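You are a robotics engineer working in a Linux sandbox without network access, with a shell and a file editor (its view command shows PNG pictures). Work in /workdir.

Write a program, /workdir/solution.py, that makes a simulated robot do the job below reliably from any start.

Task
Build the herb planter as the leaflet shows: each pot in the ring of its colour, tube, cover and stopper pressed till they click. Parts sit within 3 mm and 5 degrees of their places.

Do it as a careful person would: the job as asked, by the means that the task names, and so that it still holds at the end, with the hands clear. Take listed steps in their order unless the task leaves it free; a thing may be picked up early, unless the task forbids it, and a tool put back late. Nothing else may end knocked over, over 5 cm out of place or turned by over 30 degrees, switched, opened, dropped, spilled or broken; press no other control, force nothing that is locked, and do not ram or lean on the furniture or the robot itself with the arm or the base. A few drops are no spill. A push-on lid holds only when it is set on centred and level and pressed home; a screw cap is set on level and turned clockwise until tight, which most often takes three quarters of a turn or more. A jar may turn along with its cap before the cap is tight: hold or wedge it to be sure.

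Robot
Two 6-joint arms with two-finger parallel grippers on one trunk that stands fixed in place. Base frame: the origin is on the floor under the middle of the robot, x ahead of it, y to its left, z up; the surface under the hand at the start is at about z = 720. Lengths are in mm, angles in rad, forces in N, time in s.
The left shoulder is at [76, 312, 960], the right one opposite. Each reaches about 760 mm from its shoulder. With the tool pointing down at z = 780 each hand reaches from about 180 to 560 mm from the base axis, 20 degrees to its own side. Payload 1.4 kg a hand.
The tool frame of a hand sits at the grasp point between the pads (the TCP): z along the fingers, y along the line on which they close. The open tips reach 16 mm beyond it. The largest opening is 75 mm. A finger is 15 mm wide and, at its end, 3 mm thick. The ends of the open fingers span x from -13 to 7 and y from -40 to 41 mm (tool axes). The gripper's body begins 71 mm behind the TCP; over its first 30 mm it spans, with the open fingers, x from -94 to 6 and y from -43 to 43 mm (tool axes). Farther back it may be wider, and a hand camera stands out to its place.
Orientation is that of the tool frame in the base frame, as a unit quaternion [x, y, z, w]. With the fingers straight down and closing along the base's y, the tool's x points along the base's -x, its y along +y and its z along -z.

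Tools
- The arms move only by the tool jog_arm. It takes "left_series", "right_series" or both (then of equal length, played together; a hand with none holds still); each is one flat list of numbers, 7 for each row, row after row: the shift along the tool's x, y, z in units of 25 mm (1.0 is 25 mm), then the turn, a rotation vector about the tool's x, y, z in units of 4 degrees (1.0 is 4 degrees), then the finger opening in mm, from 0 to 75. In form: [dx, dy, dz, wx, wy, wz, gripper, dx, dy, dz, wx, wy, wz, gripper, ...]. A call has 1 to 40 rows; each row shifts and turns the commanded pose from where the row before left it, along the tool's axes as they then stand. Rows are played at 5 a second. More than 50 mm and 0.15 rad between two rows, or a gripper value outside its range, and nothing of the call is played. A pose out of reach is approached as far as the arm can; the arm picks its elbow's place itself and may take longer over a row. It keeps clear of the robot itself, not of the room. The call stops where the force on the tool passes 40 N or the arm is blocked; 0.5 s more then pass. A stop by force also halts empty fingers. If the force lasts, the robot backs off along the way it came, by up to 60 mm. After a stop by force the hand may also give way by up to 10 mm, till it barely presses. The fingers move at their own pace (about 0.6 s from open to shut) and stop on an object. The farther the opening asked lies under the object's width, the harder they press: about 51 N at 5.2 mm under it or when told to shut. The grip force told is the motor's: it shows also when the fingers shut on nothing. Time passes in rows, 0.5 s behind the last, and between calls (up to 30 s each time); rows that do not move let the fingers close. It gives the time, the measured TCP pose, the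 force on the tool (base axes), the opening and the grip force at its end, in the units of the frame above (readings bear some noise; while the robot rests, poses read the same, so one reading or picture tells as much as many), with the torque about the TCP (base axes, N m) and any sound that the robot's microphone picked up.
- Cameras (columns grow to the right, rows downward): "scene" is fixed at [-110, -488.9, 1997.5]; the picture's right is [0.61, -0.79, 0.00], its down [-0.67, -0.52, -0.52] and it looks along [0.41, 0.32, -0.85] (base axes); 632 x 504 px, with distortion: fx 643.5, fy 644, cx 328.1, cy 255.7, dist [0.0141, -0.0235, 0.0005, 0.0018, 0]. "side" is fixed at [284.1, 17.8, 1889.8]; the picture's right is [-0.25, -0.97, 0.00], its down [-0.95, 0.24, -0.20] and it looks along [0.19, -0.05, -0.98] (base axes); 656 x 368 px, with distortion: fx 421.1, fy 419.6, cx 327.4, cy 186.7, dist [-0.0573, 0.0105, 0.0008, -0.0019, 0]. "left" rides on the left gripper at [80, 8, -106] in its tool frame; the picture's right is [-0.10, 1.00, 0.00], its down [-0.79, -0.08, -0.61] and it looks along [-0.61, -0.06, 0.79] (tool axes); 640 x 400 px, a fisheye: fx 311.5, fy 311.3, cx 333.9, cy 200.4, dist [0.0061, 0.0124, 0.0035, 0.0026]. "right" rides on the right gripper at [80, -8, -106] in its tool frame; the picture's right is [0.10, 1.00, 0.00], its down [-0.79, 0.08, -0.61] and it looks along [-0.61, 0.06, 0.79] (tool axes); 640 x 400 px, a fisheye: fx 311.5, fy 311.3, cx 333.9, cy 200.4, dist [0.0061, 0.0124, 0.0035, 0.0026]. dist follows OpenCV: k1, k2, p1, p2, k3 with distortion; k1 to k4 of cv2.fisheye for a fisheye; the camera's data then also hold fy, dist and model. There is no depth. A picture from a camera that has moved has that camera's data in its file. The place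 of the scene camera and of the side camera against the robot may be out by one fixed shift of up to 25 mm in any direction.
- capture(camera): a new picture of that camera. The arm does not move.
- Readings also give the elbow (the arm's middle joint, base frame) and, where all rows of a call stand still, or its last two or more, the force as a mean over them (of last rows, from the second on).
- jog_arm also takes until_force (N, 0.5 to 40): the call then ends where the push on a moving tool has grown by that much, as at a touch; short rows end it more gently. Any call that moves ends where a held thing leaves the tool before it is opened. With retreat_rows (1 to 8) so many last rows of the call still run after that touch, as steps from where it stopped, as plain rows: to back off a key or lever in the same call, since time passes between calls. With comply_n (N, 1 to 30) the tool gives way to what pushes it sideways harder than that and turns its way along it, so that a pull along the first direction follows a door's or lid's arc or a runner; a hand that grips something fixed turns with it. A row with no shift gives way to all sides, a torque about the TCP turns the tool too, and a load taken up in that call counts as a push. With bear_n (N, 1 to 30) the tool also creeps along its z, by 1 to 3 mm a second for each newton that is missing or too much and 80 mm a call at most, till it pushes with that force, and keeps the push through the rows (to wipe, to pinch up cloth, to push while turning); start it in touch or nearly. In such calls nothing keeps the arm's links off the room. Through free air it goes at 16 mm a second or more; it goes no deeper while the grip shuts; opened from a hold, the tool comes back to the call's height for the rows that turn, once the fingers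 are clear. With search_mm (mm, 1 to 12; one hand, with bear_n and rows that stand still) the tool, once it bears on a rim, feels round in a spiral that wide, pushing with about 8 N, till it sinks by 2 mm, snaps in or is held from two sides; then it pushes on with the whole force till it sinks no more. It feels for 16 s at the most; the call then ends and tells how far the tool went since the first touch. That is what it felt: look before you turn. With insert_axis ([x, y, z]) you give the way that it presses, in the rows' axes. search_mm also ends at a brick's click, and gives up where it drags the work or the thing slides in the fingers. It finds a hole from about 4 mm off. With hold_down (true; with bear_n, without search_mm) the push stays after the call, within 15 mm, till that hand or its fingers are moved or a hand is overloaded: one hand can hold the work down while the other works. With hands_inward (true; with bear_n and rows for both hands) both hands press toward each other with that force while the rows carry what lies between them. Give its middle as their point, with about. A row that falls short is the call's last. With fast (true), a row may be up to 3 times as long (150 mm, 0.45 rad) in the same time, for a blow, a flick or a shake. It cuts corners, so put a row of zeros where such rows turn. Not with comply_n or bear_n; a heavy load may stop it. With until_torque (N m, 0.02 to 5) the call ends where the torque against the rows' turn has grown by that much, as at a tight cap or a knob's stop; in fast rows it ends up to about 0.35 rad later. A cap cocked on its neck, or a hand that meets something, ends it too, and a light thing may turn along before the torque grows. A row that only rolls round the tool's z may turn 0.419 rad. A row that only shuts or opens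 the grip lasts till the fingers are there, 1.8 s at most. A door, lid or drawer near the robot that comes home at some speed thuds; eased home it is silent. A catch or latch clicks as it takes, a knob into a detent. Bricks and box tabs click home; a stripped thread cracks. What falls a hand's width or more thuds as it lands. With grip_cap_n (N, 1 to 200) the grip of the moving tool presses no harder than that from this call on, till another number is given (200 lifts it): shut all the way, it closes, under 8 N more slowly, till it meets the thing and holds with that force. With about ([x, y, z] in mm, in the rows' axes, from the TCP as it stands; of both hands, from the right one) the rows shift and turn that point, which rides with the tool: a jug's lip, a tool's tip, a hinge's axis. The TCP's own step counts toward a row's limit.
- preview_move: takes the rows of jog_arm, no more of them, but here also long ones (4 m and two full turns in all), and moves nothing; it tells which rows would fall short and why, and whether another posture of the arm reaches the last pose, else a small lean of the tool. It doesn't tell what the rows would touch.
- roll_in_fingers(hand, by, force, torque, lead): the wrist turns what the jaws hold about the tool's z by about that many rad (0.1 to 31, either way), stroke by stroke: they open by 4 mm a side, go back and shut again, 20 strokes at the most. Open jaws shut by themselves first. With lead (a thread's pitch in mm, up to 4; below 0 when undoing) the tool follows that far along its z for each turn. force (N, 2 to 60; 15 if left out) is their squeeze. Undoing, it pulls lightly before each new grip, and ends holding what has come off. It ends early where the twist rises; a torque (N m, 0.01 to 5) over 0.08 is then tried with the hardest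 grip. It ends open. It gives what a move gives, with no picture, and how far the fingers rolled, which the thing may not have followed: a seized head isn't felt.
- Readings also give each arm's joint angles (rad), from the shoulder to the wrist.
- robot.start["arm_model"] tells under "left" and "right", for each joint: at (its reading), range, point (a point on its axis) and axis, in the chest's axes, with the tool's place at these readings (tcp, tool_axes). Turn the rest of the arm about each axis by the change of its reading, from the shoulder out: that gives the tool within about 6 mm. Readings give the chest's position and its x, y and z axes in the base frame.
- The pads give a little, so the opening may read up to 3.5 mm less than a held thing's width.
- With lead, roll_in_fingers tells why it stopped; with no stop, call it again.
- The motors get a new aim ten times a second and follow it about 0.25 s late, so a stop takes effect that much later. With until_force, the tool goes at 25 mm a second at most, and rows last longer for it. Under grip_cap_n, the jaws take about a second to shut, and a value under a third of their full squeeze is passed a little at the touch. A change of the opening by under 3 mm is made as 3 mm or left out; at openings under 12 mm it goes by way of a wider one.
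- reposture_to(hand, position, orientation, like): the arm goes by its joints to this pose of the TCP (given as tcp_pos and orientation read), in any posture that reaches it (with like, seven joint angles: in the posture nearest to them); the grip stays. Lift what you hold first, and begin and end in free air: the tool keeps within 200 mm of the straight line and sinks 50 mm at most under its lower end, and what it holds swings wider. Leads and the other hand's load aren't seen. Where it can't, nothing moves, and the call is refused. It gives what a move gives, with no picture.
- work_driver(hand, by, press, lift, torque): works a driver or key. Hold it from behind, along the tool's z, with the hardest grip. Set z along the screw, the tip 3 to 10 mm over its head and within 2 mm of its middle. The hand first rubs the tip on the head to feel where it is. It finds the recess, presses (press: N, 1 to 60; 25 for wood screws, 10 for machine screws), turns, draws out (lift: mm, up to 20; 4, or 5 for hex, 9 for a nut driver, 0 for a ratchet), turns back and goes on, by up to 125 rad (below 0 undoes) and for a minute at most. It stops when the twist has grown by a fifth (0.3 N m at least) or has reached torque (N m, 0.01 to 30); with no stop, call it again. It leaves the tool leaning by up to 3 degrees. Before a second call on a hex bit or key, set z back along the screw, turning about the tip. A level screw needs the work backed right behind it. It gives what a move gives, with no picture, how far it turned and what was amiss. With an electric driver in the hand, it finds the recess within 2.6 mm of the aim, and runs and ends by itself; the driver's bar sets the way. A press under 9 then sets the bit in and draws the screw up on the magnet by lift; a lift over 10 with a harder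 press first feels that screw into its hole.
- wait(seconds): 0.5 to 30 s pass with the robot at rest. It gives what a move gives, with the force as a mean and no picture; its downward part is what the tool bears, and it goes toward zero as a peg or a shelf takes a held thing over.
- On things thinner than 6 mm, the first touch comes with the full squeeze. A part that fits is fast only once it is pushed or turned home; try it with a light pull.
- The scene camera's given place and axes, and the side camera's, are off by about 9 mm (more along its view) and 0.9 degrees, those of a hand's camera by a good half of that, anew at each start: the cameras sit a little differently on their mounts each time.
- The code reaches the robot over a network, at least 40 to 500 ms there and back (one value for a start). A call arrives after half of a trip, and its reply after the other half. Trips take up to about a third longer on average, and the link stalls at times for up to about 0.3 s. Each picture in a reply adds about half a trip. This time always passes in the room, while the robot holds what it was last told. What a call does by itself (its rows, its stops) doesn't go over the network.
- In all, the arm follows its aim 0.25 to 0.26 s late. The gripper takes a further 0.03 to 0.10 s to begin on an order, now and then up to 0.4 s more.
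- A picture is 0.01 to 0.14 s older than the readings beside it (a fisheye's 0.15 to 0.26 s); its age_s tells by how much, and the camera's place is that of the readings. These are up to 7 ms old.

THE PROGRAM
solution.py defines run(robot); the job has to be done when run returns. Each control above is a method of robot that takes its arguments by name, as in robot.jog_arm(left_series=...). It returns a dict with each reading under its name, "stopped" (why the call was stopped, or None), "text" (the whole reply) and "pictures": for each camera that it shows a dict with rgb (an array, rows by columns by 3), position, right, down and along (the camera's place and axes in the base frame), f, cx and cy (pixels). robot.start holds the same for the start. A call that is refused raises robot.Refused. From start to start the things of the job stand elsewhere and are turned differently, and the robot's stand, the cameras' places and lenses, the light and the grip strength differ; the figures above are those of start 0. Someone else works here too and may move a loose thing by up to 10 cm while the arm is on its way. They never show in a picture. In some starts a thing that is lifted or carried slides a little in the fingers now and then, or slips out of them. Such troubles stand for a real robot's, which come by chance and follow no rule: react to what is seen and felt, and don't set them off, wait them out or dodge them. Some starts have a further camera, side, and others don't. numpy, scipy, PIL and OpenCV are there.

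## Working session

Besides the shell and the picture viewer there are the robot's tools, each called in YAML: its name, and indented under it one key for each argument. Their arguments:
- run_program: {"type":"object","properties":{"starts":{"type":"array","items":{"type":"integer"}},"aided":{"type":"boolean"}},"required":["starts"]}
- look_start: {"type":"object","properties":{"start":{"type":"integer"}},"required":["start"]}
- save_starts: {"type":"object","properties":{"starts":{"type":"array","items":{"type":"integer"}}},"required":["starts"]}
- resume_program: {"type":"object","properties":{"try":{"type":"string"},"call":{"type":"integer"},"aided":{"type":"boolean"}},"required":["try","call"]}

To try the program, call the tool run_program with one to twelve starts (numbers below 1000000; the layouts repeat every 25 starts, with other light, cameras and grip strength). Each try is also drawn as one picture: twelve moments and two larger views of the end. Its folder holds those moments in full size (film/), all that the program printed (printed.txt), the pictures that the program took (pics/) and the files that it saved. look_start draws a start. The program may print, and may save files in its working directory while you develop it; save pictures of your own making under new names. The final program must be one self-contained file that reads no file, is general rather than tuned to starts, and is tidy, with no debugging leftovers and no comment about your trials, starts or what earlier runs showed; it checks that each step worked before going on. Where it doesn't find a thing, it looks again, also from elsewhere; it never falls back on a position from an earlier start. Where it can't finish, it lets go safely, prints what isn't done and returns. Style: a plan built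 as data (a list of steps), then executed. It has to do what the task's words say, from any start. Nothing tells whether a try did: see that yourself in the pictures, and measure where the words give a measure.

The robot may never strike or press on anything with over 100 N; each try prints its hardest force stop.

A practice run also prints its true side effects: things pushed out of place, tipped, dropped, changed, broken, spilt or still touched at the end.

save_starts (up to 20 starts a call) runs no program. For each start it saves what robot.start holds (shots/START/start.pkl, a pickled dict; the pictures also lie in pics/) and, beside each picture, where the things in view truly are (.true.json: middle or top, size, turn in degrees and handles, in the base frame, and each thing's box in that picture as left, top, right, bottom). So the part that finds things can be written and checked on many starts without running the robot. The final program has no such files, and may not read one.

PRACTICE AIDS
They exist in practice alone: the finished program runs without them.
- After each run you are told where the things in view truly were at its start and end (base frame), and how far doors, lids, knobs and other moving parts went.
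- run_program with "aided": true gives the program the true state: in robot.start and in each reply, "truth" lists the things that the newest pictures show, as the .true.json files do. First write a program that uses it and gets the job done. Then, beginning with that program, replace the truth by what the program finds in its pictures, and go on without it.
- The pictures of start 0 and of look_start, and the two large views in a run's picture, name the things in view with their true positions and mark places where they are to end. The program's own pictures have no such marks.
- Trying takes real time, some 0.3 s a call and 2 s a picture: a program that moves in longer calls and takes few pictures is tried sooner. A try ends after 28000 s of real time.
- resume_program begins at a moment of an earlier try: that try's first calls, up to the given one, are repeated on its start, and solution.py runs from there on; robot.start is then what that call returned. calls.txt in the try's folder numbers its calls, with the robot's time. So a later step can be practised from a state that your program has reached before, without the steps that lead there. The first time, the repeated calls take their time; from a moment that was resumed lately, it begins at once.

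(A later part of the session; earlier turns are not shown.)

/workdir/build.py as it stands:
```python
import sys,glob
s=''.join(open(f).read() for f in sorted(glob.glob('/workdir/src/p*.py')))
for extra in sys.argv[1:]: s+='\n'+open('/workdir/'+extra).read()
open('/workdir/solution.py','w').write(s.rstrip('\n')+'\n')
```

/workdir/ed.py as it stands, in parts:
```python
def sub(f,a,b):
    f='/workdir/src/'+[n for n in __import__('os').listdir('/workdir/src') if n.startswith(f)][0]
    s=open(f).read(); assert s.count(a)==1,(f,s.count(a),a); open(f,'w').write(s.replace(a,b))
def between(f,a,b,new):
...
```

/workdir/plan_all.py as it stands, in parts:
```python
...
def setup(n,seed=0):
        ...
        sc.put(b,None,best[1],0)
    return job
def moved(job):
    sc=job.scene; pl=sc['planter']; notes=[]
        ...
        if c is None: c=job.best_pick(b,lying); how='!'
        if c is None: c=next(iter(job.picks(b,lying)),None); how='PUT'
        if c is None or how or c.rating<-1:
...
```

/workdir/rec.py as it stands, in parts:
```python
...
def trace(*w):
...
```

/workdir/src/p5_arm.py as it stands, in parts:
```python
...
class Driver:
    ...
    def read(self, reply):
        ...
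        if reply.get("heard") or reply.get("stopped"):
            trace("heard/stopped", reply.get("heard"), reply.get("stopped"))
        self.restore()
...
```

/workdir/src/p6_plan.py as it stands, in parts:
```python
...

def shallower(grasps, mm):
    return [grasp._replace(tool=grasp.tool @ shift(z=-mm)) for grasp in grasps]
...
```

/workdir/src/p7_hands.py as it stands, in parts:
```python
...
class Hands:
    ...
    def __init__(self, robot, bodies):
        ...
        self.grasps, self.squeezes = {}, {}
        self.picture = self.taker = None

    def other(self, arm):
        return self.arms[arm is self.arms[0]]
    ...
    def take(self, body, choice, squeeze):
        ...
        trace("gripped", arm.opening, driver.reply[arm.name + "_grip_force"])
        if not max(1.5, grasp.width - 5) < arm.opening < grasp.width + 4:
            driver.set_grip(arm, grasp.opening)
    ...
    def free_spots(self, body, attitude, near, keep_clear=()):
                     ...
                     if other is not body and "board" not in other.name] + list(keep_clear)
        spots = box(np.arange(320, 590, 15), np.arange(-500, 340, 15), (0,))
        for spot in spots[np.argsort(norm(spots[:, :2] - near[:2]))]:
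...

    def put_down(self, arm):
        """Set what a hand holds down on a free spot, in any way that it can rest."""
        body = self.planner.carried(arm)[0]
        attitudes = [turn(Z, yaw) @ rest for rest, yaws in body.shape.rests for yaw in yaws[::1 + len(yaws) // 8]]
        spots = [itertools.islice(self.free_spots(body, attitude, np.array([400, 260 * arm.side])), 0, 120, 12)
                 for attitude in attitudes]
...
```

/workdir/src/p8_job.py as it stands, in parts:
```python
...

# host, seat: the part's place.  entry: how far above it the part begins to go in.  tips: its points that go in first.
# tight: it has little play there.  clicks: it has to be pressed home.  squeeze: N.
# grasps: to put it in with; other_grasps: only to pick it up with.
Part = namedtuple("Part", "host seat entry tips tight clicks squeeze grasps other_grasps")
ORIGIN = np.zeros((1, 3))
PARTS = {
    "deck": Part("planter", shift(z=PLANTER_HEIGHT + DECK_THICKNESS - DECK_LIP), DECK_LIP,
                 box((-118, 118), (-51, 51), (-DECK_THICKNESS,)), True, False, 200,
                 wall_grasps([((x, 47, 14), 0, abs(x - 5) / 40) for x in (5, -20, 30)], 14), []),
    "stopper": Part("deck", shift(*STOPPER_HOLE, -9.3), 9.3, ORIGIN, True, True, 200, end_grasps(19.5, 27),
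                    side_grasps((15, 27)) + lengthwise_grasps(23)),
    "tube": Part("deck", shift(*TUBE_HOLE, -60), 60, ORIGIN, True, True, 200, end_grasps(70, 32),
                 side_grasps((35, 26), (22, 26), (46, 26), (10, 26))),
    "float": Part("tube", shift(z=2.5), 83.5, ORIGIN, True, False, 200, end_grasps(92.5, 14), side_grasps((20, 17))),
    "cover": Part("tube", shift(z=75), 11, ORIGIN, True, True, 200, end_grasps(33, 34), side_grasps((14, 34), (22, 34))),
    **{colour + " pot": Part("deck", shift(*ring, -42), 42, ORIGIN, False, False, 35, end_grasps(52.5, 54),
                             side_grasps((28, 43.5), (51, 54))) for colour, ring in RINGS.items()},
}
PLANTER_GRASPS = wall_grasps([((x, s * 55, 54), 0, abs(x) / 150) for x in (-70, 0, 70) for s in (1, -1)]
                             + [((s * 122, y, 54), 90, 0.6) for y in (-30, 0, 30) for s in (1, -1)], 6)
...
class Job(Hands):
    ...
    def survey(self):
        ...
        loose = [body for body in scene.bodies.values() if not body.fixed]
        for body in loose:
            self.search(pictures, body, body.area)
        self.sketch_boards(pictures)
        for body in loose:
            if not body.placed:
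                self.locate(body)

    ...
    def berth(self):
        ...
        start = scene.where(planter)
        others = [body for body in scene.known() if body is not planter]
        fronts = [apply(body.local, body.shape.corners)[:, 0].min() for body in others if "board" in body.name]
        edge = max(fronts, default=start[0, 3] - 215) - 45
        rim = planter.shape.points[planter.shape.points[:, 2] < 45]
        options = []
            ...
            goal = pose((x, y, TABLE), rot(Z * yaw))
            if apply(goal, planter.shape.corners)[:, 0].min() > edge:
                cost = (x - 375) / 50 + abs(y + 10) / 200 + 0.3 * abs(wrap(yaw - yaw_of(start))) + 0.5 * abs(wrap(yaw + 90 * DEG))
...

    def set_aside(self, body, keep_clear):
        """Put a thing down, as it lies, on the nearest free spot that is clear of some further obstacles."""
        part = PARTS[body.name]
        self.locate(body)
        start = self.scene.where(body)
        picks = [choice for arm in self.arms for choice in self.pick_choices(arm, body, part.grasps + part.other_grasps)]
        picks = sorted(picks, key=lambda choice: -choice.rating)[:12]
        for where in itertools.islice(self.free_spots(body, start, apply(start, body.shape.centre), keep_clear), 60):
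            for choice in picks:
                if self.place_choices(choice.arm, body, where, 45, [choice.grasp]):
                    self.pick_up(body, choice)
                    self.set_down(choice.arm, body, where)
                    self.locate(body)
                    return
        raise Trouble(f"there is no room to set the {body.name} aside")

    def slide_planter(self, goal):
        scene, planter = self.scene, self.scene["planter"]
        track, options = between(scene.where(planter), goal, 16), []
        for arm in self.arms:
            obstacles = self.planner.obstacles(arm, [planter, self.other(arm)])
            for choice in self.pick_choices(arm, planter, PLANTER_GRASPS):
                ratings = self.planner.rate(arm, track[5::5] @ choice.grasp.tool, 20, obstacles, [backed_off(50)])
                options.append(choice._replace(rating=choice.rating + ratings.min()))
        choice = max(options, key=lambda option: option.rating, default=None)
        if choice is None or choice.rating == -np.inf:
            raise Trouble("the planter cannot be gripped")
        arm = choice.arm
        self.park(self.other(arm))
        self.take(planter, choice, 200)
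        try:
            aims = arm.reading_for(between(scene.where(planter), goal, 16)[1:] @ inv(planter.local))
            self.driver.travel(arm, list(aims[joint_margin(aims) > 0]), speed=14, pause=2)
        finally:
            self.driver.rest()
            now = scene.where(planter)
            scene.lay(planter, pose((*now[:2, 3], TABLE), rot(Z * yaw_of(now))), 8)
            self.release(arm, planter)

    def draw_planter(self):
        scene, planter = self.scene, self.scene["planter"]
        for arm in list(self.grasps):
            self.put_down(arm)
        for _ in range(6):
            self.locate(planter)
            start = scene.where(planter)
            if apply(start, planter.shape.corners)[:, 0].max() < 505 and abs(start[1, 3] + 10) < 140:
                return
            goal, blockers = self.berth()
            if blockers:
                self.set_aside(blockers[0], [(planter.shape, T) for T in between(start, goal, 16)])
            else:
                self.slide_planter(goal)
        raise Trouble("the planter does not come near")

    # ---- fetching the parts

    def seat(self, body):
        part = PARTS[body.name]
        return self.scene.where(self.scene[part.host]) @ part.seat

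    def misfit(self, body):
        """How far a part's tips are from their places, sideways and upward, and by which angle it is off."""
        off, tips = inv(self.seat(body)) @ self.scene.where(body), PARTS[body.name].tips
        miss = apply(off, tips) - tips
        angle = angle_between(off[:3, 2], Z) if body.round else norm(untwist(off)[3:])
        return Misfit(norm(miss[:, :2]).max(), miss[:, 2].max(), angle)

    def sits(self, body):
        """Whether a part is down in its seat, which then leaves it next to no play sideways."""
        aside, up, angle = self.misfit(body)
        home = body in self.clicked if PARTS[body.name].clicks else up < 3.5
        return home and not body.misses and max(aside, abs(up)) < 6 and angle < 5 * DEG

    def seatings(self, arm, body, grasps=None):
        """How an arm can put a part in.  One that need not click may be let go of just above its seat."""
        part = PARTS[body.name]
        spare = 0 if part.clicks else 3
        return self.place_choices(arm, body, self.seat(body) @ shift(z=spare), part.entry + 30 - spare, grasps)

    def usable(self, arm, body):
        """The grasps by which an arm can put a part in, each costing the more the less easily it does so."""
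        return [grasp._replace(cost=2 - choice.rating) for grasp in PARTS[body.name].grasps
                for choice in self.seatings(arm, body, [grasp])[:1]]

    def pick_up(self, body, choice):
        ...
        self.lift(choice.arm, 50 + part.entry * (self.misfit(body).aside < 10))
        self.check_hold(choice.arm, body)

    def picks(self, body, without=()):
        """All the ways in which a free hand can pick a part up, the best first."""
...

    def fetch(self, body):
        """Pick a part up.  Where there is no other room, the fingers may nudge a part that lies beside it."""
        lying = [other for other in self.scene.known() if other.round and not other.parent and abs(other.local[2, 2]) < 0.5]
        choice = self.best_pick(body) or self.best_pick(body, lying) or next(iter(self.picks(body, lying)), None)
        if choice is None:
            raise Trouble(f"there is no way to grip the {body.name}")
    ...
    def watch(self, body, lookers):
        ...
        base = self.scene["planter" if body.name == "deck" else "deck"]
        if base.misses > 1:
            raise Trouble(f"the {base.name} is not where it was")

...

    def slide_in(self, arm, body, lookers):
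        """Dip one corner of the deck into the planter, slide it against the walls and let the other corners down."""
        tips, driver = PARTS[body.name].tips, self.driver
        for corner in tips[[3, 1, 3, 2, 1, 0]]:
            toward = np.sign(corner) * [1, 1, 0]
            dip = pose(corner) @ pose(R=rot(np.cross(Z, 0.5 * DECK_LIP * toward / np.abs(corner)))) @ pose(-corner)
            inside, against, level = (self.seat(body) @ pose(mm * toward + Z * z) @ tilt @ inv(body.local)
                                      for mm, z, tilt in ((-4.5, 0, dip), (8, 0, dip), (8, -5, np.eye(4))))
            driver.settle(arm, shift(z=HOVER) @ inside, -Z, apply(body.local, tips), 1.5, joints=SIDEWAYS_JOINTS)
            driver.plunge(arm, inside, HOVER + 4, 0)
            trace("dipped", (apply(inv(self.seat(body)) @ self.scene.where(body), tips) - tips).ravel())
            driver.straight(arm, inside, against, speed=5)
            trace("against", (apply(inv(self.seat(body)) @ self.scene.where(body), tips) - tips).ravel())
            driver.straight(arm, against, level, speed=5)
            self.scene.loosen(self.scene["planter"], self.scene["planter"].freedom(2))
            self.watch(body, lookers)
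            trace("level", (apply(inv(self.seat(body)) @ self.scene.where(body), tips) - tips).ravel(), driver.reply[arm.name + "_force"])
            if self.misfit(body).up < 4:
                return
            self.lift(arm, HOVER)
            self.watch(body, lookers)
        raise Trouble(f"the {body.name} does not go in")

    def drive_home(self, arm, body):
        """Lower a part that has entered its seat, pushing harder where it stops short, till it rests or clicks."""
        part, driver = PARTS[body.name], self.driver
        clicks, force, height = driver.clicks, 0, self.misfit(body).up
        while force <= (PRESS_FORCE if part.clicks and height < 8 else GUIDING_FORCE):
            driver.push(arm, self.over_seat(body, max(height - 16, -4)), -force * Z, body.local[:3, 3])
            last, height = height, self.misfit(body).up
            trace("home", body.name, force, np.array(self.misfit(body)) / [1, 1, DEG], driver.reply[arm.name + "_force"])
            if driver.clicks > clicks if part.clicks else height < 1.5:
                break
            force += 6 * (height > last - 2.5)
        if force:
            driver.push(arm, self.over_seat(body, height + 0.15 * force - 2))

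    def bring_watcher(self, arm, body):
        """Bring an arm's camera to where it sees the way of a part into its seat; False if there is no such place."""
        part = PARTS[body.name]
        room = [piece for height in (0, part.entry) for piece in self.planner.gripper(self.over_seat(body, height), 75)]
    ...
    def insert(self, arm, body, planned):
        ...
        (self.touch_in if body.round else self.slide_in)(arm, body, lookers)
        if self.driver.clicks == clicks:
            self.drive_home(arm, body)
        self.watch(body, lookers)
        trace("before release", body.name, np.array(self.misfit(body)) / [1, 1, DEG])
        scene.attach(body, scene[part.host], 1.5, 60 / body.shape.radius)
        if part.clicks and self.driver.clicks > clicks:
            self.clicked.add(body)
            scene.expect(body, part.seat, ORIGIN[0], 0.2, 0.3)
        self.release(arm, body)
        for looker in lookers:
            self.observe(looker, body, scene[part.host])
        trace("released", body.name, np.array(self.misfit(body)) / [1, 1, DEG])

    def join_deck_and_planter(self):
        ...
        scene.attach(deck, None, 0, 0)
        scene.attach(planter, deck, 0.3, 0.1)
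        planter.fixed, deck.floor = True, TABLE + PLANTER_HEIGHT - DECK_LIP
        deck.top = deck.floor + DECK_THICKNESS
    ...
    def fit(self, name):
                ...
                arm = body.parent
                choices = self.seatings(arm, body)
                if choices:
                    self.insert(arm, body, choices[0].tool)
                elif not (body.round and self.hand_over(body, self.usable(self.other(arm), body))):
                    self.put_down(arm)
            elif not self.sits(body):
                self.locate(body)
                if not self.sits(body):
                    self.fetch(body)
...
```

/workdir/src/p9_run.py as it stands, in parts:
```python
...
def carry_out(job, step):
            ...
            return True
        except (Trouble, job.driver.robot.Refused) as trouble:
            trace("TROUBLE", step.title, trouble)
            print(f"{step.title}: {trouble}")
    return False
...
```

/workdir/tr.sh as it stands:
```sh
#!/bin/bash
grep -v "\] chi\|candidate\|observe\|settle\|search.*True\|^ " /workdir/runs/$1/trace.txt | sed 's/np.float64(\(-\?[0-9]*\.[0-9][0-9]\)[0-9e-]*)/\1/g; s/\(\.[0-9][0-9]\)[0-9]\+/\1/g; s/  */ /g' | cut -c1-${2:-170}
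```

```bash
cd /workdir && export OMP_NUM_THREADS=1; python - <<'E'
from ed import *
sub('p6','''def shallower(grasps, mm):''','''def skewed(grasps):
    """Grasps that come at a lying part askew; it turns as the fingers close."""
    return [Grasp(pose(pad) @ turn(X, angle * DEG) @ pose(-pad) @ grasp.tool, grasp.width, min(75.0, grasp.width + extra), cost)
            for grasp in grasps for pad in [apply(grasp.tool, PAD)] for side in (1, -1)
            for angle, extra, cost in ((20 * side, 19, grasp.cost), (38 * side, 30, grasp.cost + 1))]


def shallower(grasps, mm):''')
sub('p7','''        if not max(1.5, grasp.width - 5) < arm.opening < grasp.width + 4:''','''        if not max(1.5, grasp.width - 5) < arm.opening < (grasp.width + grasp.opening) / 2:''')
sub('p8','''        choice = self.best_pick(body) or self.best_pick(body, lying) or next(iter(self.picks(body, lying)), None)
''','''        choice = self.best_pick(body) or self.best_pick(body, lying) or self.any_pick(body, lying)
''')
sub('p8','''    def fetch(self, body):''','''    def any_pick(self, body, without):
        """A way to pick a part up only to put it down in a better place; or None."""
        askew = skewed(PARTS[body.name].other_grasps)
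        picks = self.picks(body, without) or [
            choice for arm in self.arms for choice in
            self.choices(arm, body, self.scene.where(body), askew, (backed_off(55), raised(40)), without, needed=0.0)]
        return max(picks, key=lambda choice: choice.rating, default=None)

    def fetch(self, body):''')
s=open('plan_all.py').read().replace("c=next(iter(job.picks(b,lying)),None)","c=job.any_pick(b,lying)"); open('plan_all.py','w').write(s)
E
(python plan_all.py 0 11 > /tmp/a.txt 2>&1; python plan_all.py 1 2 9 >> /tmp/a.txt 2>&1; python plan_all.py 2 $(seq 0 24) >> /tmp/a.txt 2>&1 &  python plan_all.py 3 $(seq 0 24) > /tmp/b.txt 2>&1; wait); cat /tmp/a.txt /tmp/b.txt | grep ":\|NONE"
```

```text
11 aside yellow pot True 375,-10 tube:r-3.5@535,-368 oran:lPUT1.2@687,237 18s
2 375,-10 stop:lPUT1.3@651,175 13s
9 375,-106 tube:rPUT-1.0@606,-425 13s
2 375,-10 stop:NONE@617,154 tube:r-1.9@505,-326 13s
5 375,14 tube:r-1.6@614,-344 11s
6 aside stopper True 375,-130 tube:r-2.7@600,-546 cove:r-2.9@631,-441 16s
9 375,-130 tube:r-1.1@559,-427 12s
10 375,-46 tube:r-1.5@581,-415 10s
11 aside yellow pot True 375,-10 oran:l-3.8@678,208 18s
12 415,-34 tube:r-4.3@470,-337 13s
13 375,2 purp:l-1.9@618,279 11s
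14 375,-58 cove:r-2.1@220,-239 15s
16 375,2 stop:lPUT1.3@474,380 16s
19 375,-34 tube:r-1.9@498,-387 10s
20 aside orange pot True 375,-34 cove:r-1.1@611,-298 20s
2 375,2 stop:lPUT0.8@631,173 13s
4 375,-46 tube:r-1.3@598,-311 9s
5 375,14 tube:r-4.2@622,-457 10s
6 375,-130 tube:r-1.9@575,-542 cove:rPUT-0.7@626,-396 11s
8 415,-10 yell:l-1.7@283,103 19s
10 375,-46 tube:r-2.2@572,-405 8s
11 aside yellow pot True 375,-10 tube:r-2.5@563,-328 oran:l-2.0@685,231 17s
12 375,-22 cove:r-1.3@537,-207 13s
15 375,-94 tube:r-1.4@625,-301 12s
16 375,2 tube:r-2.5@618,-338 11s
19 375,-34 cove:r-1.6@604,-231 11s
21 395,-70 tube:NONE@716,-368 9s
23 375,-10 yell:lPUT1.5@667,327 17s
```

```bash
cd /workdir && export OMP_NUM_THREADS=1; python - <<'E'
from ed import *
between('p8','# host, seat: the part','PLANTER_GRASPS','''# host, seat: the part's place.  entry: how far above it the part begins to go in.  tips: its points that go in first.
# tight: it has little play there.  clicks: it has to be pressed home.  spare: how far above its seat it may be let go of.
# squeeze: N.  grasps: to put it in with; other_grasps: only to pick it up with.
Part = namedtuple("Part", "host seat entry tips tight clicks spare squeeze grasps other_grasps")
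ORIGIN = np.zeros((1, 3))
PARTS = {
    "deck": Part("planter", shift(z=PLANTER_HEIGHT + DECK_THICKNESS - DECK_LIP), DECK_LIP,
                 box((-118, 118), (-51, 51), (-DECK_THICKNESS,)), True, False, 2, 200,
                 wall_grasps([((x, 47, 14), 0, abs(x - 5) / 40) for x in (5, -20, 30)], 14), []),
    "stopper": Part("deck", shift(*STOPPER_HOLE, -9.3), 9.3, ORIGIN, True, True, 0, 200, end_grasps(19.5, 27),
                    side_grasps((15, 27)) + lengthwise_grasps(23)),
    "tube": Part("deck", shift(*TUBE_HOLE, -60), 60, ORIGIN, True, True, 0, 200, end_grasps(70, 32),
                 side_grasps((35, 26), (22, 26), (46, 26), (10, 26))),
    "float": Part("tube", shift(z=4), 82, ORIGIN, True, False, 7, 200, end_grasps(92.5, 14), side_grasps((20, 17))),
    "cover": Part("tube", shift(z=75), 11, ORIGIN, True, True, 0, 200, end_grasps(33, 34), side_grasps((14, 34), (22, 34))),
    **{colour + " pot": Part("deck", shift(*ring, -42), 42, ORIGIN, False, False, 2, 35, end_grasps(52.5, 54),
                             side_grasps((28, 43.5), (51, 54))) for colour, ring in RINGS.items()},
}
''')
sub('p8','''        others = [body for body in scene.known() if body is not planter]
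        fronts = [apply(body.local, body.shape.corners)[:, 0].min() for body in others if "board" in body.name]
        edge = max(fronts, default=start[0, 3] - 215) - 45
''','''        others = [body for body in scene.known() if body is not planter and body.parent not in self.arms]
''')
sub('p8','[:, 0].min() > edge:','[:, 0].min() > self.front:')
sub('p8','''        for body in loose:
            if not body.placed:
                self.locate(body)
''','''        for body in loose:
            if not body.placed:
                self.locate(body)
        fronts = [apply(body.local, body.shape.corners)[:, 0].min() for body in scene.known() if "board" in body.name]
        self.front = max(fronts, default=scene["planter"].local[0, 3] - 215) - 45
''')
sub('p7','''        self.picture = self.taker = None
''','''        self.picture = self.taker = None
        self.front = np.inf  # the table is known to reach this near
''')
sub('p7','''np.arange(320, 590, 15), np.arange(-500, 340, 15)''','''np.arange(self.front + 45, 590, 15), np.arange(-500, 340, 15)''')
between('p7','''        attitudes = [turn(Z, yaw) @ rest''','''        spots = [itertools''','''        slender = body.round and body.shape.height > 2.5 * body.shape.corners[:, 0].max()
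        attitudes = [turn(Z, yaw) @ rest for rest, yaws in body.shape.rests[::-1 if slender else 1]
                     for yaw in yaws[::1 + len(yaws) // 8] if rest[2, 2] > -0.9]
''')
between('p8','''    def set_aside(self''','''    def draw_planter''','''    def set_aside(self, body, keep_clear):
        """Put a thing down, as it lies, on the nearest free spot that is clear of some further obstacles."""
        self.locate(body)
        start, picks = self.scene.where(body), self.picks(body)[:12]
        for where in itertools.islice(self.free_spots(body, start, apply(start, body.shape.centre), keep_clear), 60):
            for choice in picks:
                if self.place_choices(choice.arm, body, where, 45, [choice.grasp]):
                    self.pick_up(body, choice)
                    self.set_down(choice.arm, body, where)
                    self.locate(body)
                    return
        raise Trouble(f"there is no room to set the {body.name} aside")

    def planter_pick(self, arms, goal):
        """The best way for one of some arms to take the planter and slide it to a goal; or None."""
        planter, options = self.scene["planter"], []
        track = between(self.scene.where(planter), goal, 4)[1:]
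        for arm in arms:
            obstacles = self.planner.obstacles(arm, [planter, self.scene["deck"], self.other(arm)])
            for choice in self.pick_choices(arm, planter, PLANTER_GRASPS):
                rating = self.planner.rate(arm, track @ choice.grasp.tool, 20, obstacles, [backed_off(50)]).min()
                options += [choice._replace(rating=choice.rating + rating)] * int(rating > -np.inf)
        return max(options, key=lambda option: option.rating, default=None)

    def lift_deck_clear(self, goal):
        """Hold the deck out of the way, if the other hand can slide the planter meanwhile."""
        deck = self.scene["deck"]
        self.locate(deck)
        for choice in self.picks(deck):
            if self.planter_pick([self.other(choice.arm)], goal):
                self.pick_up(deck, choice)
                return True
        return False

    def slide_planter(self, choice, goal):
        scene, planter, arm = self.scene, self.scene["planter"], choice.arm
        self.park(self.other(arm))
        self.take(planter, choice, 200)
        try:
            aims = arm.reading_for(between(scene.where(planter), goal, 16)[1:] @ inv(planter.local))
            self.driver.travel(arm, list(aims[joint_margin(aims) > 0]), speed=14, pause=2)
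        finally:
            self.driver.rest()
            now = scene.where(planter)
            scene.lay(planter, pose((*now[:2, 3], TABLE), rot(Z * yaw_of(now))), 8)
            self.release(arm, planter)

''')
between('p8','''    def draw_planter''','''    # ---- fetching''','''    def draw_planter(self):
        scene, planter, deck = self.scene, self.scene["planter"], self.scene["deck"]
        for _ in range(8):
            for body in scene.known():
                if body.parent in self.arms and body is not deck:
                    self.put_down(body.parent)
                if body.misses and not body.parent and body is not planter:
                    self.locate(body)
            self.locate(planter)
            start = scene.where(planter)
            if apply(start, planter.shape.corners)[:, 0].max() < 505 and abs(start[1, 3] + 10) < 140:
                return
            goal, blockers = self.berth()
            way = [(planter.shape, T) for T in between(start, goal, 16)]
            choice = self.planter_pick([arm for arm in self.arms if arm not in self.grasps], goal)
            if blockers:
                if blockers != [deck] or not self.lift_deck_clear(goal):
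                    self.set_aside(min(blockers, key=lambda body: body is deck), way)
            elif choice:
                self.slide_planter(choice, goal)
            elif self.grasps:
                self.put_down(deck.parent, way)
            else:
                raise Trouble("the planter cannot be gripped")
        raise Trouble("the planter does not come near")

''')
sub('p7','''    def put_down(self, arm):''','''    def put_down(self, arm, keep_clear=()):''')
sub('p7','''np.array([400, 260 * arm.side])), 0, 120, 12)''','''np.array([400, 260 * arm.side]), keep_clear), 0, 120, 12)''')
between('p8','''    def sits(self, body):''','''    def usable''','''    def sits(self, body):
        """Whether a part is down in its seat, which then leaves it next to no play sideways."""
        if not body.placed or body.misses:
            return False
        aside, up, angle = self.misfit(body)
        if not body.round:
            return abs(up) < 4.5 and angle < 6 * DEG and aside < 25
        home = body in self.clicked if PARTS[body.name].clicks else up < 3.5
        return home and max(aside, abs(up)) < 6 and angle < 5 * DEG

    def seatings(self, arm, body, grasps=None):
        """How an arm can put a part in."""
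        part = PARTS[body.name]
        return self.place_choices(arm, body, self.seat(body) @ shift(z=part.spare), part.entry + 30 - part.spare, grasps)

''')
between('p8','''    def any_pick''','''    def fetch(''','''    def any_pick(self, body, without):
        """A way to pick a part up only to put it down in a better place; or None."""
        part = PARTS[body.name]
        grasps = part.grasps + part.other_grasps + skewed(part.other_grasps)
        grasps += [grasp._replace(opening=grasp.opening - 8, cost=grasp.cost + 1) for grasp in shallower(grasps, 3)]
        for needed in (1, -3):
            picks = [choice for arm in self.arms for choice in
                     self.choices(arm, body, self.scene.where(body), grasps, (backed_off(55), raised(40)), without, needed)]
            if picks:
                return max(picks, key=lambda choice: choice.rating)
        return None

''')
sub('p8','''        if base.misses > 1:
''','''        if base.misses > 1 and (body.round or self.misfit(body).up > DECK_LIP + 4):
''')
between('p8','''    def slide_in(''','''    def bring_watcher''','''    def slide_in(self, arm, body, lookers):
        """Dip one corner of the deck into the planter, slide it against the walls and let the other corners down."""
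        tips, driver, planter = PARTS[body.name].tips, self.driver, self.scene["planter"]
        for corner in tips[[3, 1, 3, 2, 1, 0]]:
            toward = np.sign(corner) * [1, 1, 0]
            dip = pose(corner) @ pose(R=rot(np.cross(Z, 0.5 * DECK_LIP * toward / np.abs(corner)))) @ pose(-corner)
            inside, against, level = (self.seat(body) @ pose(mm * toward + Z * z) @ tilt @ inv(body.local)
                                      for mm, z, tilt in ((-7, 0, dip), (8, 0, dip), (8, -5, np.eye(4))))
            driver.settle(arm, shift(z=HOVER) @ inside, -Z, apply(body.local, tips), 1.5, joints=SIDEWAYS_JOINTS)
            driver.plunge(arm, inside, HOVER + 4, 0)
            trace("dipped", (apply(inv(self.seat(body)) @ self.scene.where(body), tips) - tips).ravel())
            driver.straight(arm, inside, against, speed=5)
            driver.straight(arm, against, level, speed=5)
            driver.rest()
            now = self.scene.where(body)
            flat = pose((*now[:2, 3], self.seat(body)[2, 3] - 3), rot(Z * yaw_of(now)))
            driver.push(arm, flat @ inv(body.local), -7 * Z, apply(body.local, 20 * Y))
            self.scene.loosen(planter, planter.freedom(4))
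            self.watch(body, lookers)
            trace("level", (apply(inv(self.seat(body)) @ self.scene.where(body), tips) - tips).ravel(), driver.reply[arm.name + "_force"])
            if abs(self.misfit(body).up) < 4.5:
                driver.push(arm, flat @ inv(body.local))
                return
            driver.straight(arm, arm.tool, self.over_seat(body, DECK_LIP + HOVER))
            self.watch(body, lookers)
        raise Trouble(f"the {body.name} does not go in")

    def drive_home(self, arm, body):
        """Lower a part that has entered its seat, pushing harder where it stops short, till it rests or clicks."""
        part, driver = PARTS[body.name], self.driver
        clicks, force, height = driver.clicks, 0, self.misfit(body).up
        while force <= (PRESS_FORCE if part.clicks and height < 8 else GUIDING_FORCE):
            driver.push(arm, self.over_seat(body, max(height - 16, part.spare - 4)), -force * Z, body.local[:3, 3])
            last, height = height, self.misfit(body).up
            trace("home", body.name, force, np.array(self.misfit(body)) / [1, 1, DEG], driver.reply[arm.name + "_force"])
            if driver.clicks > clicks if part.clicks else height < part.spare + 2:
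                break
            force += 6 * (height > last - 2.5)
        if force:
            driver.push(arm, self.over_seat(body, height + 0.15 * force - 2))

''')
sub('p8','''        if self.driver.clicks == clicks:
            self.drive_home''','''        if body.round and self.driver.clicks == clicks:
            self.drive_home''')
sub('p8','''        scene.attach(body, scene[part.host], 1.5, 60 / body.shape.radius)
''','''        scene.attach(body, scene[part.host], (1.5, 1.5, 1.5 + part.spare), 60 / body.shape.radius)
''')
sub('p8','''            scene.expect(body, part.seat, ORIGIN[0], 0.2, 0.3)
        self.release(arm, body)
''','''            scene.expect(body, part.seat, ORIGIN[0], 0.2, 0.3)
        elif body.round and not part.clicks and self.misfit(body).up < part.spare + 4:
            scene.put(body, scene[part.host], spun_like(part.seat, body.local), spread(1.2, 1.5))
        self.release(arm, body)
''')
sub('p8','''        scene.attach(planter, deck, 0.3, 0.1)
''','''        scene.put(planter, deck, inv(PARTS["deck"].seat), spread(0.5, 0.2))
''')
sub('p8','''                choices = self.seatings(arm, body)
                if choices:
                    self.insert(arm, body, choices[0].tool)
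                elif not (body.round and self.hand_over(body, self.usable(self.other(arm), body))):
                    self.put_down(arm)
''','''                choices = self.seatings(arm, body)
                if body.misses > 1:
                    self.put_down(arm)
                elif choices:
                    self.insert(arm, body, choices[0].tool)
                elif not (body.round and self.hand_over(body, self.usable(self.other(arm), body))):
                    self.put_down(arm)
''')
sub('p8','''        self.check_hold(choice.arm, body)

    def picks''','''        if not self.check_hold(choice.arm, body):
            self.park(choice.arm)
            self.check_hold(choice.arm, body)

    def picks''')
sub('p9','''        except (Trouble, job.driver.robot.Refused) as trouble:
            trace("TROUBLE", step.title, trouble)
''','''        except Exception as trouble:
            trace("TROUBLE", step.title, trouble, "" if isinstance(trouble, Trouble) else _tb.format_exc())
''')
s=open('plan_all.py').read().replace("    return job\n","    job.front=max(apply(b.local,b.shape.corners)[:,0].min() for b in sc.known() if 'board' in b.name)-45\n    return job\n"); open('plan_all.py','w').write(s)
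E
python plan_all.py 2 2; python plan_all.py 3 21; python - <<'E'
from plan_all import *
for n in (15,17,18,20,24,21,6,9):
    job=setup(n); goal,bl=job.berth(); print(n,[b.name for b in bl],[(a.name,c and round(c.rating,1)) for a in job.arms for c in [job.planter_pick([a],goal)]])
E
python build.py rec.py t_job.py
```

```text
2 375,-10 stop:lPUT-0.5@617,154 tube:r-1.9@505,-326 13s
21 395,-70 tube:rPUT-0.7@716,-368 9s
15 ['deck'] [('right', np.float64(3.9)), ('left', np.float64(2.9))]
17 ['deck'] [('right', np.float64(3.6)), ('left', np.float64(3.1))]
18 ['deck'] [('right', np.float64(3.8)), ('left', np.float64(3.7))]
20 ['deck', 'orange pot'] [('right', np.float64(3.8)), ('left', np.float64(3.7))]
24 ['deck'] [('right', np.float64(3.8)), ('left', np.float64(3.8))]
21 [] [('right', np.float64(3.2)), ('left', np.float64(3.6))]
6 [] [('right', np.float64(4.0)), ('left', np.float64(3.0))]
9 [] [('right', np.float64(3.9)), ('left', np.float64(3.2))]
```

run_program:
  starts: [0,5,7,20]
  aided: true

```text
start 0: the program ran to its end; ended at 1006 s after 772 calls; force stops 0; side effects: none; picture: runs/022_start0/film.png
truly, at the start (base frame, mm): teal planter middle [594.0, -75.0, 755.0], turned -95.0 degrees; planter deck middle [403.0, -327.0, 751.0], turned -91.0 degrees; basil pot middle [580.0, 196.0, 778.0], turned 60.0 degrees; purple basil pot middle [450.0, 159.0, 777.0], turned -12.0 degrees; oregano pot middle [486.0, 312.0, 776.0], turned -16.0 degrees; level float middle [591.0, -370.0, 779.0], turned -90.0 degrees; gauge tube middle [498.0, -276.0, 745.0], turned -33.0 degrees; gauge cover middle [543.0, -402.0, 747.0], turned 162.0 degrees; filler stopper middle [342.0, 112.0, 741.0], turned 136.0 degrees; red towel middle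 [549.0, 502.0, 742.0], its own corners [[506.0, 397.0, 746.0], [638.0, 437.0, 723.0], [559.0, 464.0, 780.0], [450.0, 609.0, 723.0]], 19% lying open; planter parts board middle [511.0, -359.0, 734.0], turned -90.0 degrees; herb pot board middle [488.0, 240.0, 725.0], turned -88.0 degrees
truly, at the end (base frame, mm): teal planter middle [373.0, -64.0, 755.0], turned -91.0 degrees; planter deck middle [372.0, -64.0, 803.0], turned -91.0 degrees; basil pot middle [357.0, -16.0, 800.0], turned -30.0 degrees; purple basil pot middle [355.0, -83.0, 799.0], turned -90.0 degrees; oregano pot middle [354.0, -150.0, 798.0], turned -109.0 degrees; level float middle [395.0, 36.0, 790.0], turned -47.0 degrees; gauge tube middle [396.0, 36.0, 780.0], turned 146.0 degrees; gauge cover middle [396.0, 36.0, 838.0], turned -51.0 degrees; filler stopper middle [346.0, 37.0, 800.0], turned 89.0 degrees; planter parts board middle [511.0, -359.0, 734.0], turned -90.0 degrees; herb pot board middle [488.0, 240.0, 725.0], turned -88.0 degrees; red towel middle [549.0, 502.0, 742.0], its own corners [[506.0, 397.0, 746.0], [638.0, 437.0, 723.0], [559.0, 464.0, 780.0], [450.0, 609.0, 723.0]], 19% lying open
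press the tube in: the left arm was stopped on its way
press the tube in: the left arm was stopped on its way
set the orange pot in its ring: the left arm was stopped on its way
The planter is built.

start 5: the program ran to its end; ended at 1244 s after 887 calls; force stops 0; side effects: none; picture: runs/022_start5/film.png
truly, at the start (base frame, mm): teal planter middle [546.0, -6.0, 755.0], turned -84.0 degrees; planter deck middle [368.0, -274.0, 751.0], turned -93.0 degrees; basil pot middle [568.0, 169.0, 778.0], turned 94.0 degrees; purple basil pot middle [309.0, 219.0, 777.0], turned 119.0 degrees; oregano pot middle [347.0, 360.0, 776.0], turned -122.0 degrees; level float middle [516.0, -329.0, 779.0], turned -89.0 degrees; gauge tube middle [616.0, -408.0, 740.0], turned -87.0 degrees; gauge cover middle [509.0, -402.0, 747.0], turned -55.0 degrees; filler stopper middle [539.0, 369.0, 741.0], turned -150.0 degrees; herb pot board middle [455.0, 290.0, 725.0], turned -90.0 degrees; planter parts board middle [436.0, -321.0, 734.0], turned -89.0 degrees; red towel middle [499.0, 552.0, 742.0], its own corners [[456.0, 447.0, 746.0], [588.0, 487.0, 723.0], [509.0, 514.0, 780.0], [400.0, 659.0, 723.0]], 19% lying open
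truly, at the end (base frame, mm): teal planter middle [392.0, 12.0, 755.0], turned -89.0 degrees; planter deck middle [393.0, 13.0, 803.0], turned -89.0 degrees; basil pot middle [376.0, 60.0, 800.0], turned 7.0 degrees; purple basil pot middle [378.0, -7.0, 799.0], turned 47.0 degrees; oregano pot middle [379.0, -74.0, 798.0], turned 119.0 degrees; level float middle [413.0, 113.0, 790.0], turned 23.0 degrees; gauge tube middle [413.0, 113.0, 780.0], turned -27.0 degrees; gauge cover middle [413.0, 113.0, 838.0], turned 73.0 degrees; filler stopper middle [363.0, 112.0, 800.0], turned -118.0 degrees; planter parts board middle [436.0, -321.0, 734.0], turned -89.0 degrees; herb pot board middle [455.0, 290.0, 725.0], turned -90.0 degrees; red towel middle [499.0, 552.0, 742.0], its own corners [[456.0, 447.0, 746.0], [588.0, 487.0, 723.0], [509.0, 514.0, 780.0], [400.0, 659.0, 723.0]], 19% lying open
press the cover on: the cover does not go in
The planter is built.

start 7: the program ran to its end; ended at 1171 s after 695 calls; force stops 0; side effects: none; picture: runs/022_start7/film.png
truly, at the start (base frame, mm): teal planter middle [515.0, -50.0, 755.0], turned -90.0 degrees; planter deck middle [290.0, -383.0, 751.0], turned -91.0 degrees; basil pot middle [526.0, 211.0, 778.0], turned -68.0 degrees; purple basil pot middle [393.0, 179.0, 777.0], turned -94.0 degrees; oregano pot middle [554.0, 131.0, 776.0], turned 97.0 degrees; level float middle [486.0, -364.0, 779.0], turned -91.0 degrees; gauge tube middle [388.0, -386.0, 745.0], turned 35.0 degrees; gauge cover middle [447.0, -297.0, 747.0], turned -96.0 degrees; filler stopper middle [382.0, 249.0, 741.0], turned -53.0 degrees; herb pot board middle [418.0, 233.0, 725.0], turned -89.0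 degrees; planter parts board middle [406.0, -352.0, 734.0], turned -91.0 degrees
truly, at the end (base frame, mm): teal planter middle [375.0, -49.0, 755.0], turned -90.0 degrees; planter deck middle [375.0, -49.0, 803.0], turned -90.0 degrees; basil pot middle [359.0, -1.0, 800.0], turned 172.0 degrees; purple basil pot middle [359.0, -68.0, 799.0], turned 172.0 degrees; oregano pot middle [359.0, -135.0, 798.0], turned 39.0 degrees; level float middle [397.0, 50.0, 790.0], turned -58.0 degrees; gauge tube middle [398.0, 51.0, 780.0], turned 103.0 degrees; gauge cover middle [398.0, 51.0, 838.0], turned 120.0 degrees; filler stopper middle [348.0, 51.0, 800.0], turned -128.0 degrees; planter parts board middle [406.0, -352.0, 734.0], turned -91.0 degrees; herb pot board middle [418.0, 233.0, 725.0], turned -89.0 degrees; red towel middle [449.0, 502.0, 742.0], its own corners [[406.0, 397.0, 746.0], [538.0, 437.0, 723.0], [459.0, 464.0, 780.0], [350.0, 610.0, 723.0]], 19% lying open
press the cover on: the cover is not before the fingers
The planter is built.

start 20: the program ran to its end; ended at 1509 s after 833 calls; force stops 0; side effects: none; picture: runs/022_start20/film.png
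truly, at the start (base frame, mm): teal planter middle [549.0, -16.0, 755.0], turned -89.0 degrees; planter deck middle [385.0, -200.0, 751.0], turned -98.0 degrees; basil pot middle [418.0, 74.0, 746.0], turned -165.0 degrees; purple basil pot middle [357.0, 247.0, 777.0], turned 118.0 degrees; oregano pot middle [581.0, 179.0, 776.0], turned 69.0 degrees; level float middle [517.0, -331.0, 779.0], turned -93.0 degrees; gauge tube middle [407.0, -367.0, 745.0], turned 56.0 degrees; gauge cover middle [573.0, -281.0, 747.0], turned 124.0 degrees; filler stopper middle [331.0, 382.0, 741.0], turned 3.0 degrees; herb pot board middle [435.0, 290.0, 725.0], turned -89.0 degrees; planter parts board middle [437.0, -317.0, 734.0], turned -93.0 degrees; red towel middle [499.0, 552.0, 742.0], its own corners [[456.0, 447.0, 746.0], [588.0, 487.0, 723.0], [509.0, 514.0, 780.0], [400.0, 660.0, 723.0]], 19% lying open
truly, at the end (base frame, mm): teal planter middle [387.0, -24.0, 755.0], turned -89.0 degrees; planter deck middle [388.0, -23.0, 803.0], turned -89.0 degrees; basil pot middle [371.0, 26.0, 800.0], turned -124.0 degrees; purple basil pot middle [373.0, -42.0, 799.0], turned 31.0 degrees; oregano pot middle [374.0, -110.0, 798.0], turned 70.0 degrees; level float middle [408.0, 77.0, 790.0], turned 3.0 degrees; gauge tube middle [408.0, 77.0, 780.0], turned 62.0 degrees; gauge cover middle [408.0, 77.0, 838.0], turned -146.0 degrees; filler stopper middle [358.0, 76.0, 800.0], turned -9.0 degrees; herb pot board middle [435.0, 290.0, 725.0], turned -89.0 degrees; planter parts board middle [437.0, -317.0, 734.0], turned -93.0 degrees; red towel middle [499.0, 552.0, 742.0], its own corners [[456.0, 447.0, 746.0], [588.0, 487.0, 723.0], [509.0, 514.0, 780.0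], [400.0, 660.0, 723.0]], 19% lying open
The planter is built.
```

View /workdir/runs/022_start20/film.png

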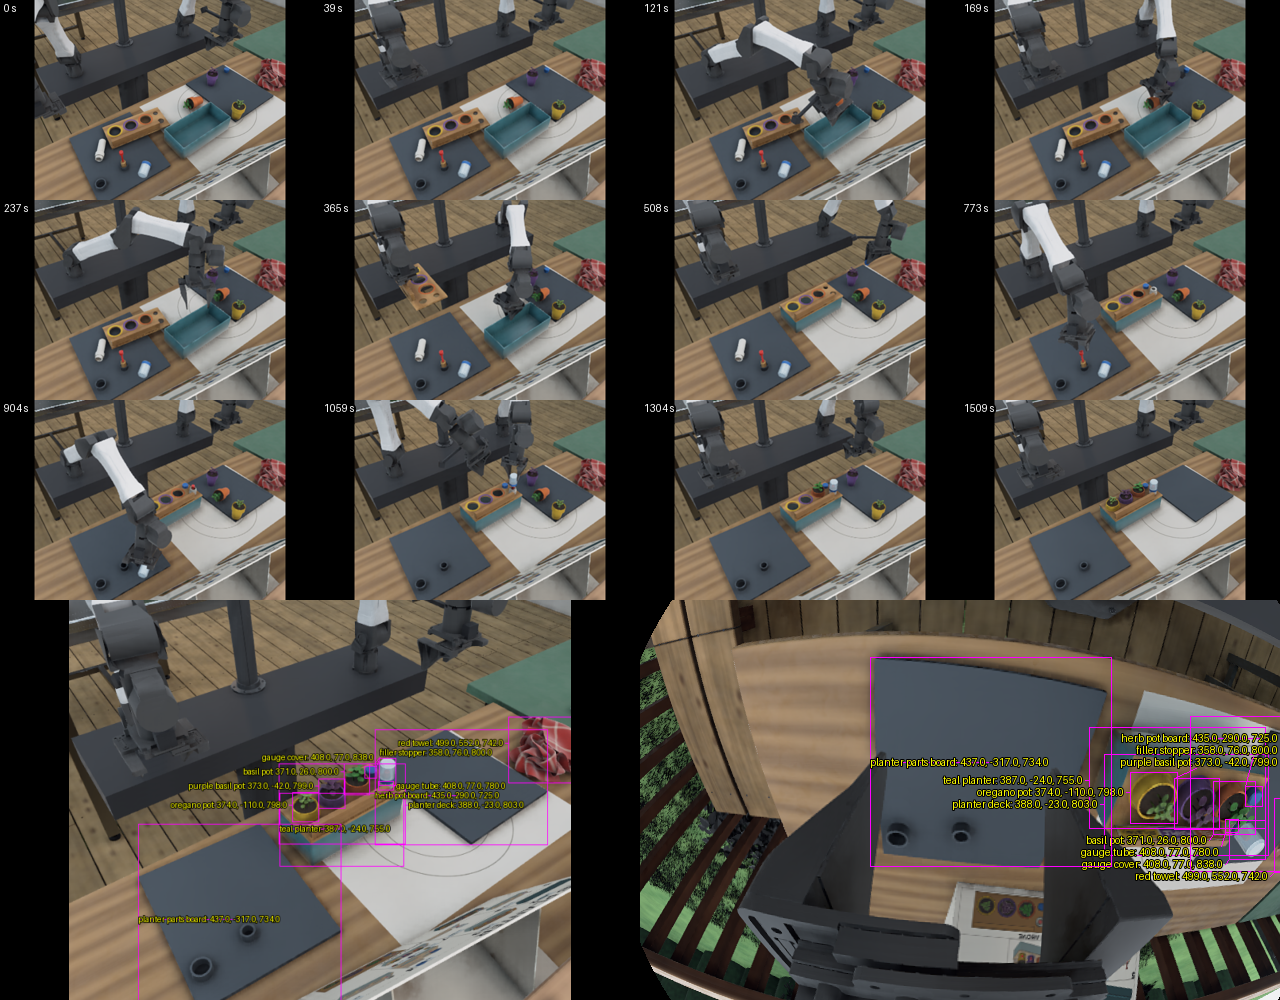

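```bash
cd /workdir; cat > sm.py <<'E'
# sm.py RUN... : one-line-per-step summary
import sys,re,glob
for run in [r for a in sys.argv[1:] for r in sorted(glob.glob('/workdir/runs/'+a+('*' if '_' not in a else '')))]:
    out=[];cur=[];p=0;lv=0
    for l in open(run+'/trace.txt'):
        m=re.match(r'\[(\d+)\] (\S+) ?(.*)',l)
        if not m:
            if 'Error' in l: cur.append('EXC '+l.strip()[:80])
            continue
        n,k,r=m.groups()
        if k=='peck': p+=1
        elif k=='level': lv+=1
        elif k=='fetch': cur.append('f'+re.search(r'(left|right)',r)[1][0])
        elif k=='meeting': cur.append('H')
        elif k=='heard/stopped' and not r.startswith('snap None') and "['snap'] None" not in r: cur.append('<%s %s>'%(n,'left tool' if 'left the tool' in r else r[:50]))
        elif k=='TROUBLE': cur.append('!%s:%s'%(n,r[r.rindex('the '):][4:34].strip() if 'the ' in r else r))
        elif k=='DONE':
            w=r.split(); name={'find':'find','draw':'draw','lay':'deck','take':'end'}.get(w[0],w[2] if len(w)>2 else r)
            out.append('%s@%s %s%s'%(name,n,' '.join(cur),' p%d'%(p+lv) if p+lv else '')); cur=[];p=lv=0
        elif k=='real': out.append(' '.join(cur)+r)
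    print(run.split('/')[-1],' | '.join(o.strip() for o in out))
E
python sm.py 022
```

```text
022_start0 find@42 | draw@78 | deck@155 fr p2 | stopper@224 fl p2 | tube@415 fr H !317:left arm was stopped on its wa !355:left arm was stopped on its wa p7 | float@489 fr p2 | cover@584 fr H p2 | orange@671 fl <612 left tool> !613:left arm was stopped on its wa fl p1 | purple@719 fl p1 | yellow@771 fl p1 | end@772 | time 1244 cpu 105
022_start20 find@41 | draw@198 | deck@236  p1 | stopper@295 fl p1 | tube@394 fr H p2 | float@462 fr p1 | cover@614 fr H p4 | orange@709 fl H p1 | purple@770 fl p1 | yellow@832 fl p1 | end@833 | time 1691 cpu 121
022_start5 find@42 | draw@90 | deck@151 fr p1 | stopper@254 fl p3 | tube@367 fr H p3 | float@488 fr p4 | cover@706 fr H !653:cover does not go in p14 | orange@770 fl p1 | purple@820 fl p1 | yellow@886 fl p2 | end@887 | time 1532 cpu 103
022_start7 find@42 | draw@76 | deck@134 fr p1 | stopper@201 fl p2 | tube@322 fr H p4 | float@396 fr p2 | cover@523 fr !413:fingers fr H p3 | orange@586 fl p1 | purple@640 fl p1 | yellow@694 fl p1 | end@695 | time 1371 cpu 112
```

```bash
cd /workdir && export OMP_NUM_THREADS=1; cat > rg.sh <<'E'
#!/bin/bash
# rg.sh RUN FROM TO [exclude-regex] [width]
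awk -F'[][]' -v a=$2 -v b=$3 '$2>=a && $2<=b' /workdir/runs/$1/trace.txt | grep -v "\] chi\|candidate\|${4:-settle\|observe}" | sed 's/np.float64(\(-\?[0-9]*\.[0-9][0-9]\?\)[0-9e-]*)/\1/g; s/\(\.[0-9][0-9]\)[0-9]\+/\1/g; s/  */ /g' | cut -c1-${5:-170}
E
chmod +x rg.sh; ./rg.sh 022_start0 280 415 "settle\|observe\|in hand\|option"; python - <<'E'
from lib import *
C=calls('022_start0')
for n in (316,317,354,355):
    k,a,r=C[n]; print(n,k,r['text'][:330].replace('\n',' '),np.round(r['left_joint angles'],2))
E
```

```text
[295] peck tube 0 bias 0.0 [-2.96 -0.85 0.21] [-2.46 -1.39 0.42] 0.2 [-0.4, -0.9, 7.2]
[302] peck tube 1 bias 1.3 [-1.41 -1.24 0.66] [-0.89 -3.48 0.46] 1.0 [1.4, -1.6, 8.0]
[311] peck tube 2 bias 2.9 [-0.55 1.95 -5.03] [ 0.25 0.74 -5.39] 0.3 [-1.2, 0.5, 1.5]
[315] further [ 0.55 -10.79 0.17] [-0.2, -1.5, 0.6]
[317] TROUBLE press the tube in the left arm was stopped on its way 
[342] peck tube 0 bias 0.0 [-3.9 -2.88 0.35] [-2.57 -4.23 0.53] 0.5 [0.6, -0.6, 6.9]
[349] peck tube 1 bias 2.4 [ 0.28 2.85 -2.98] [ 0.27 0.84 -4.13] 0.1 [-0.1, 0.5, 1.3]
[353] further [ 0.38 -8.85 0.16] [1.6, -0.7, 0.1]
[355] TROUBLE press the tube in the left arm was stopped on its way 
[378] peck tube 0 bias 0.0 [-2.14 -2.13 -0.29] [-1.73 -2.6 0.23] 0.4 [-0.2, -1.0, 6.6]
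[387] peck tube 1 bias 1.6 [-0.2 1.58 -4.68] [-0.04 0.45 -5.43] 0.3 [-0.7, -1.1, 1.6]
[391] further [ 0.56 -11.01 0.17] [1.7, -2.6, 0.3]
[393] home tube 0 [ 0.85 33.48 0.16] [0.1, -0.9, 2.0]
[395] home tube 0 [ 0.27 18.55 0.13] [-0.1, -0.1, 0.8]
[397] home tube 0 [0.53 3.63 0.15] [0.0, 0.8, 0.5]
[399] home tube 0 [0.93 1.58 0.09] [0.9, -1.2, 6.6]
[401] home tube 6 [2.19 1.08 0.25] [0.8, -1.4, 11.5]
[403] home tube 12 [2.97 0.57 0.36] [-0.2, 1.2, 17.3]
[404] heard/stopped snap None
[405] home tube 18 [ 4.95 -0.99 0.66] [-0.9, -0.2, 22.5]
[409] before release tube [0.57 0.35 0.64]
[415] released tube [0.48 0.22 0.11] T:tube [396.0, 36.0, 780.0] y146 t0 T:deck [372.0, -64.0, 803.0] y-91 t0
[415] DONE press the tube in
316 jog_arm time_s: 437.1 left_tcp_pos: [395.5, 43.6, 858.2] left_orientation: [-0.13, 0.983, 0.039, 0.125] left_force: [-0.2, -0.7, 1.0] left_torque: [0.07, 0.0, 0.05] left_gripper_width: 30.1 left_grip_force: 51.4 left_joint angles: [0.663, 0.635, 0.0, 1.452, 0.932, 1.805, 0.911] left_elbow: [199.1, 191.0, 1171.9] left hand out of reach,  [0.66 0.64 0.   1.45 0.93 1.8  0.91]
317 reposture_to time_s: 437.9 left_tcp_pos: [395.7, 43.2, 858.3] left_orientation: [-0.13, 0.983, 0.039, 0.126] left_force: [0.0, 0.1, -0.4] left_torque: [0.0, 0.04, 0.01] left_gripper_width: 30.1 left_grip_force: 50.9 left_joint angles: [0.663, 0.635, 0.0, 1.454, 0.93, 1.805, 0.911] left_elbow: [199.0, 191.1, 1172.8] right_tcp_pos: [426.4, -81 [0.66 0.64 0.   1.45 0.93 1.8  0.91]
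354 jog_arm time_s: 482.0 left_tcp_pos: [396.0, 42.1, 861.1] left_orientation: [-0.134, 0.982, 0.037, 0.128] left_force: [0.3, -0.2, 0.5] left_torque: [0.04, 0.04, 0.0] left_gripper_width: 30.1 left_grip_force: 50.4 left_joint angles: [0.665, 0.63, 0.0, 1.449, 0.935, 1.805, 0.922] left_elbow: [198.2, 192.0, 1173.0] left hand out of reach, a [0.66 0.63 0.   1.45 0.94 1.8  0.92]
355 reposture_to time_s: 482.9 left_tcp_pos: [396.6, 42.0, 861.2] left_orientation: [-0.134, 0.982, 0.036, 0.129] left_force: [0.1, -0.1, -0.3] left_torque: [-0.03, 0.0, -0.01] left_gripper_width: 30.1 left_grip_force: 50.6 left_joint angles: [0.665, 0.63, 0.0, 1.449, 0.932, 1.805, 0.922] left_elbow: [198.2, 192.0, 1173.0] right_tcp_pos: [425.4, [0.66 0.63 0.   1.45 0.93 1.8  0.92]
```

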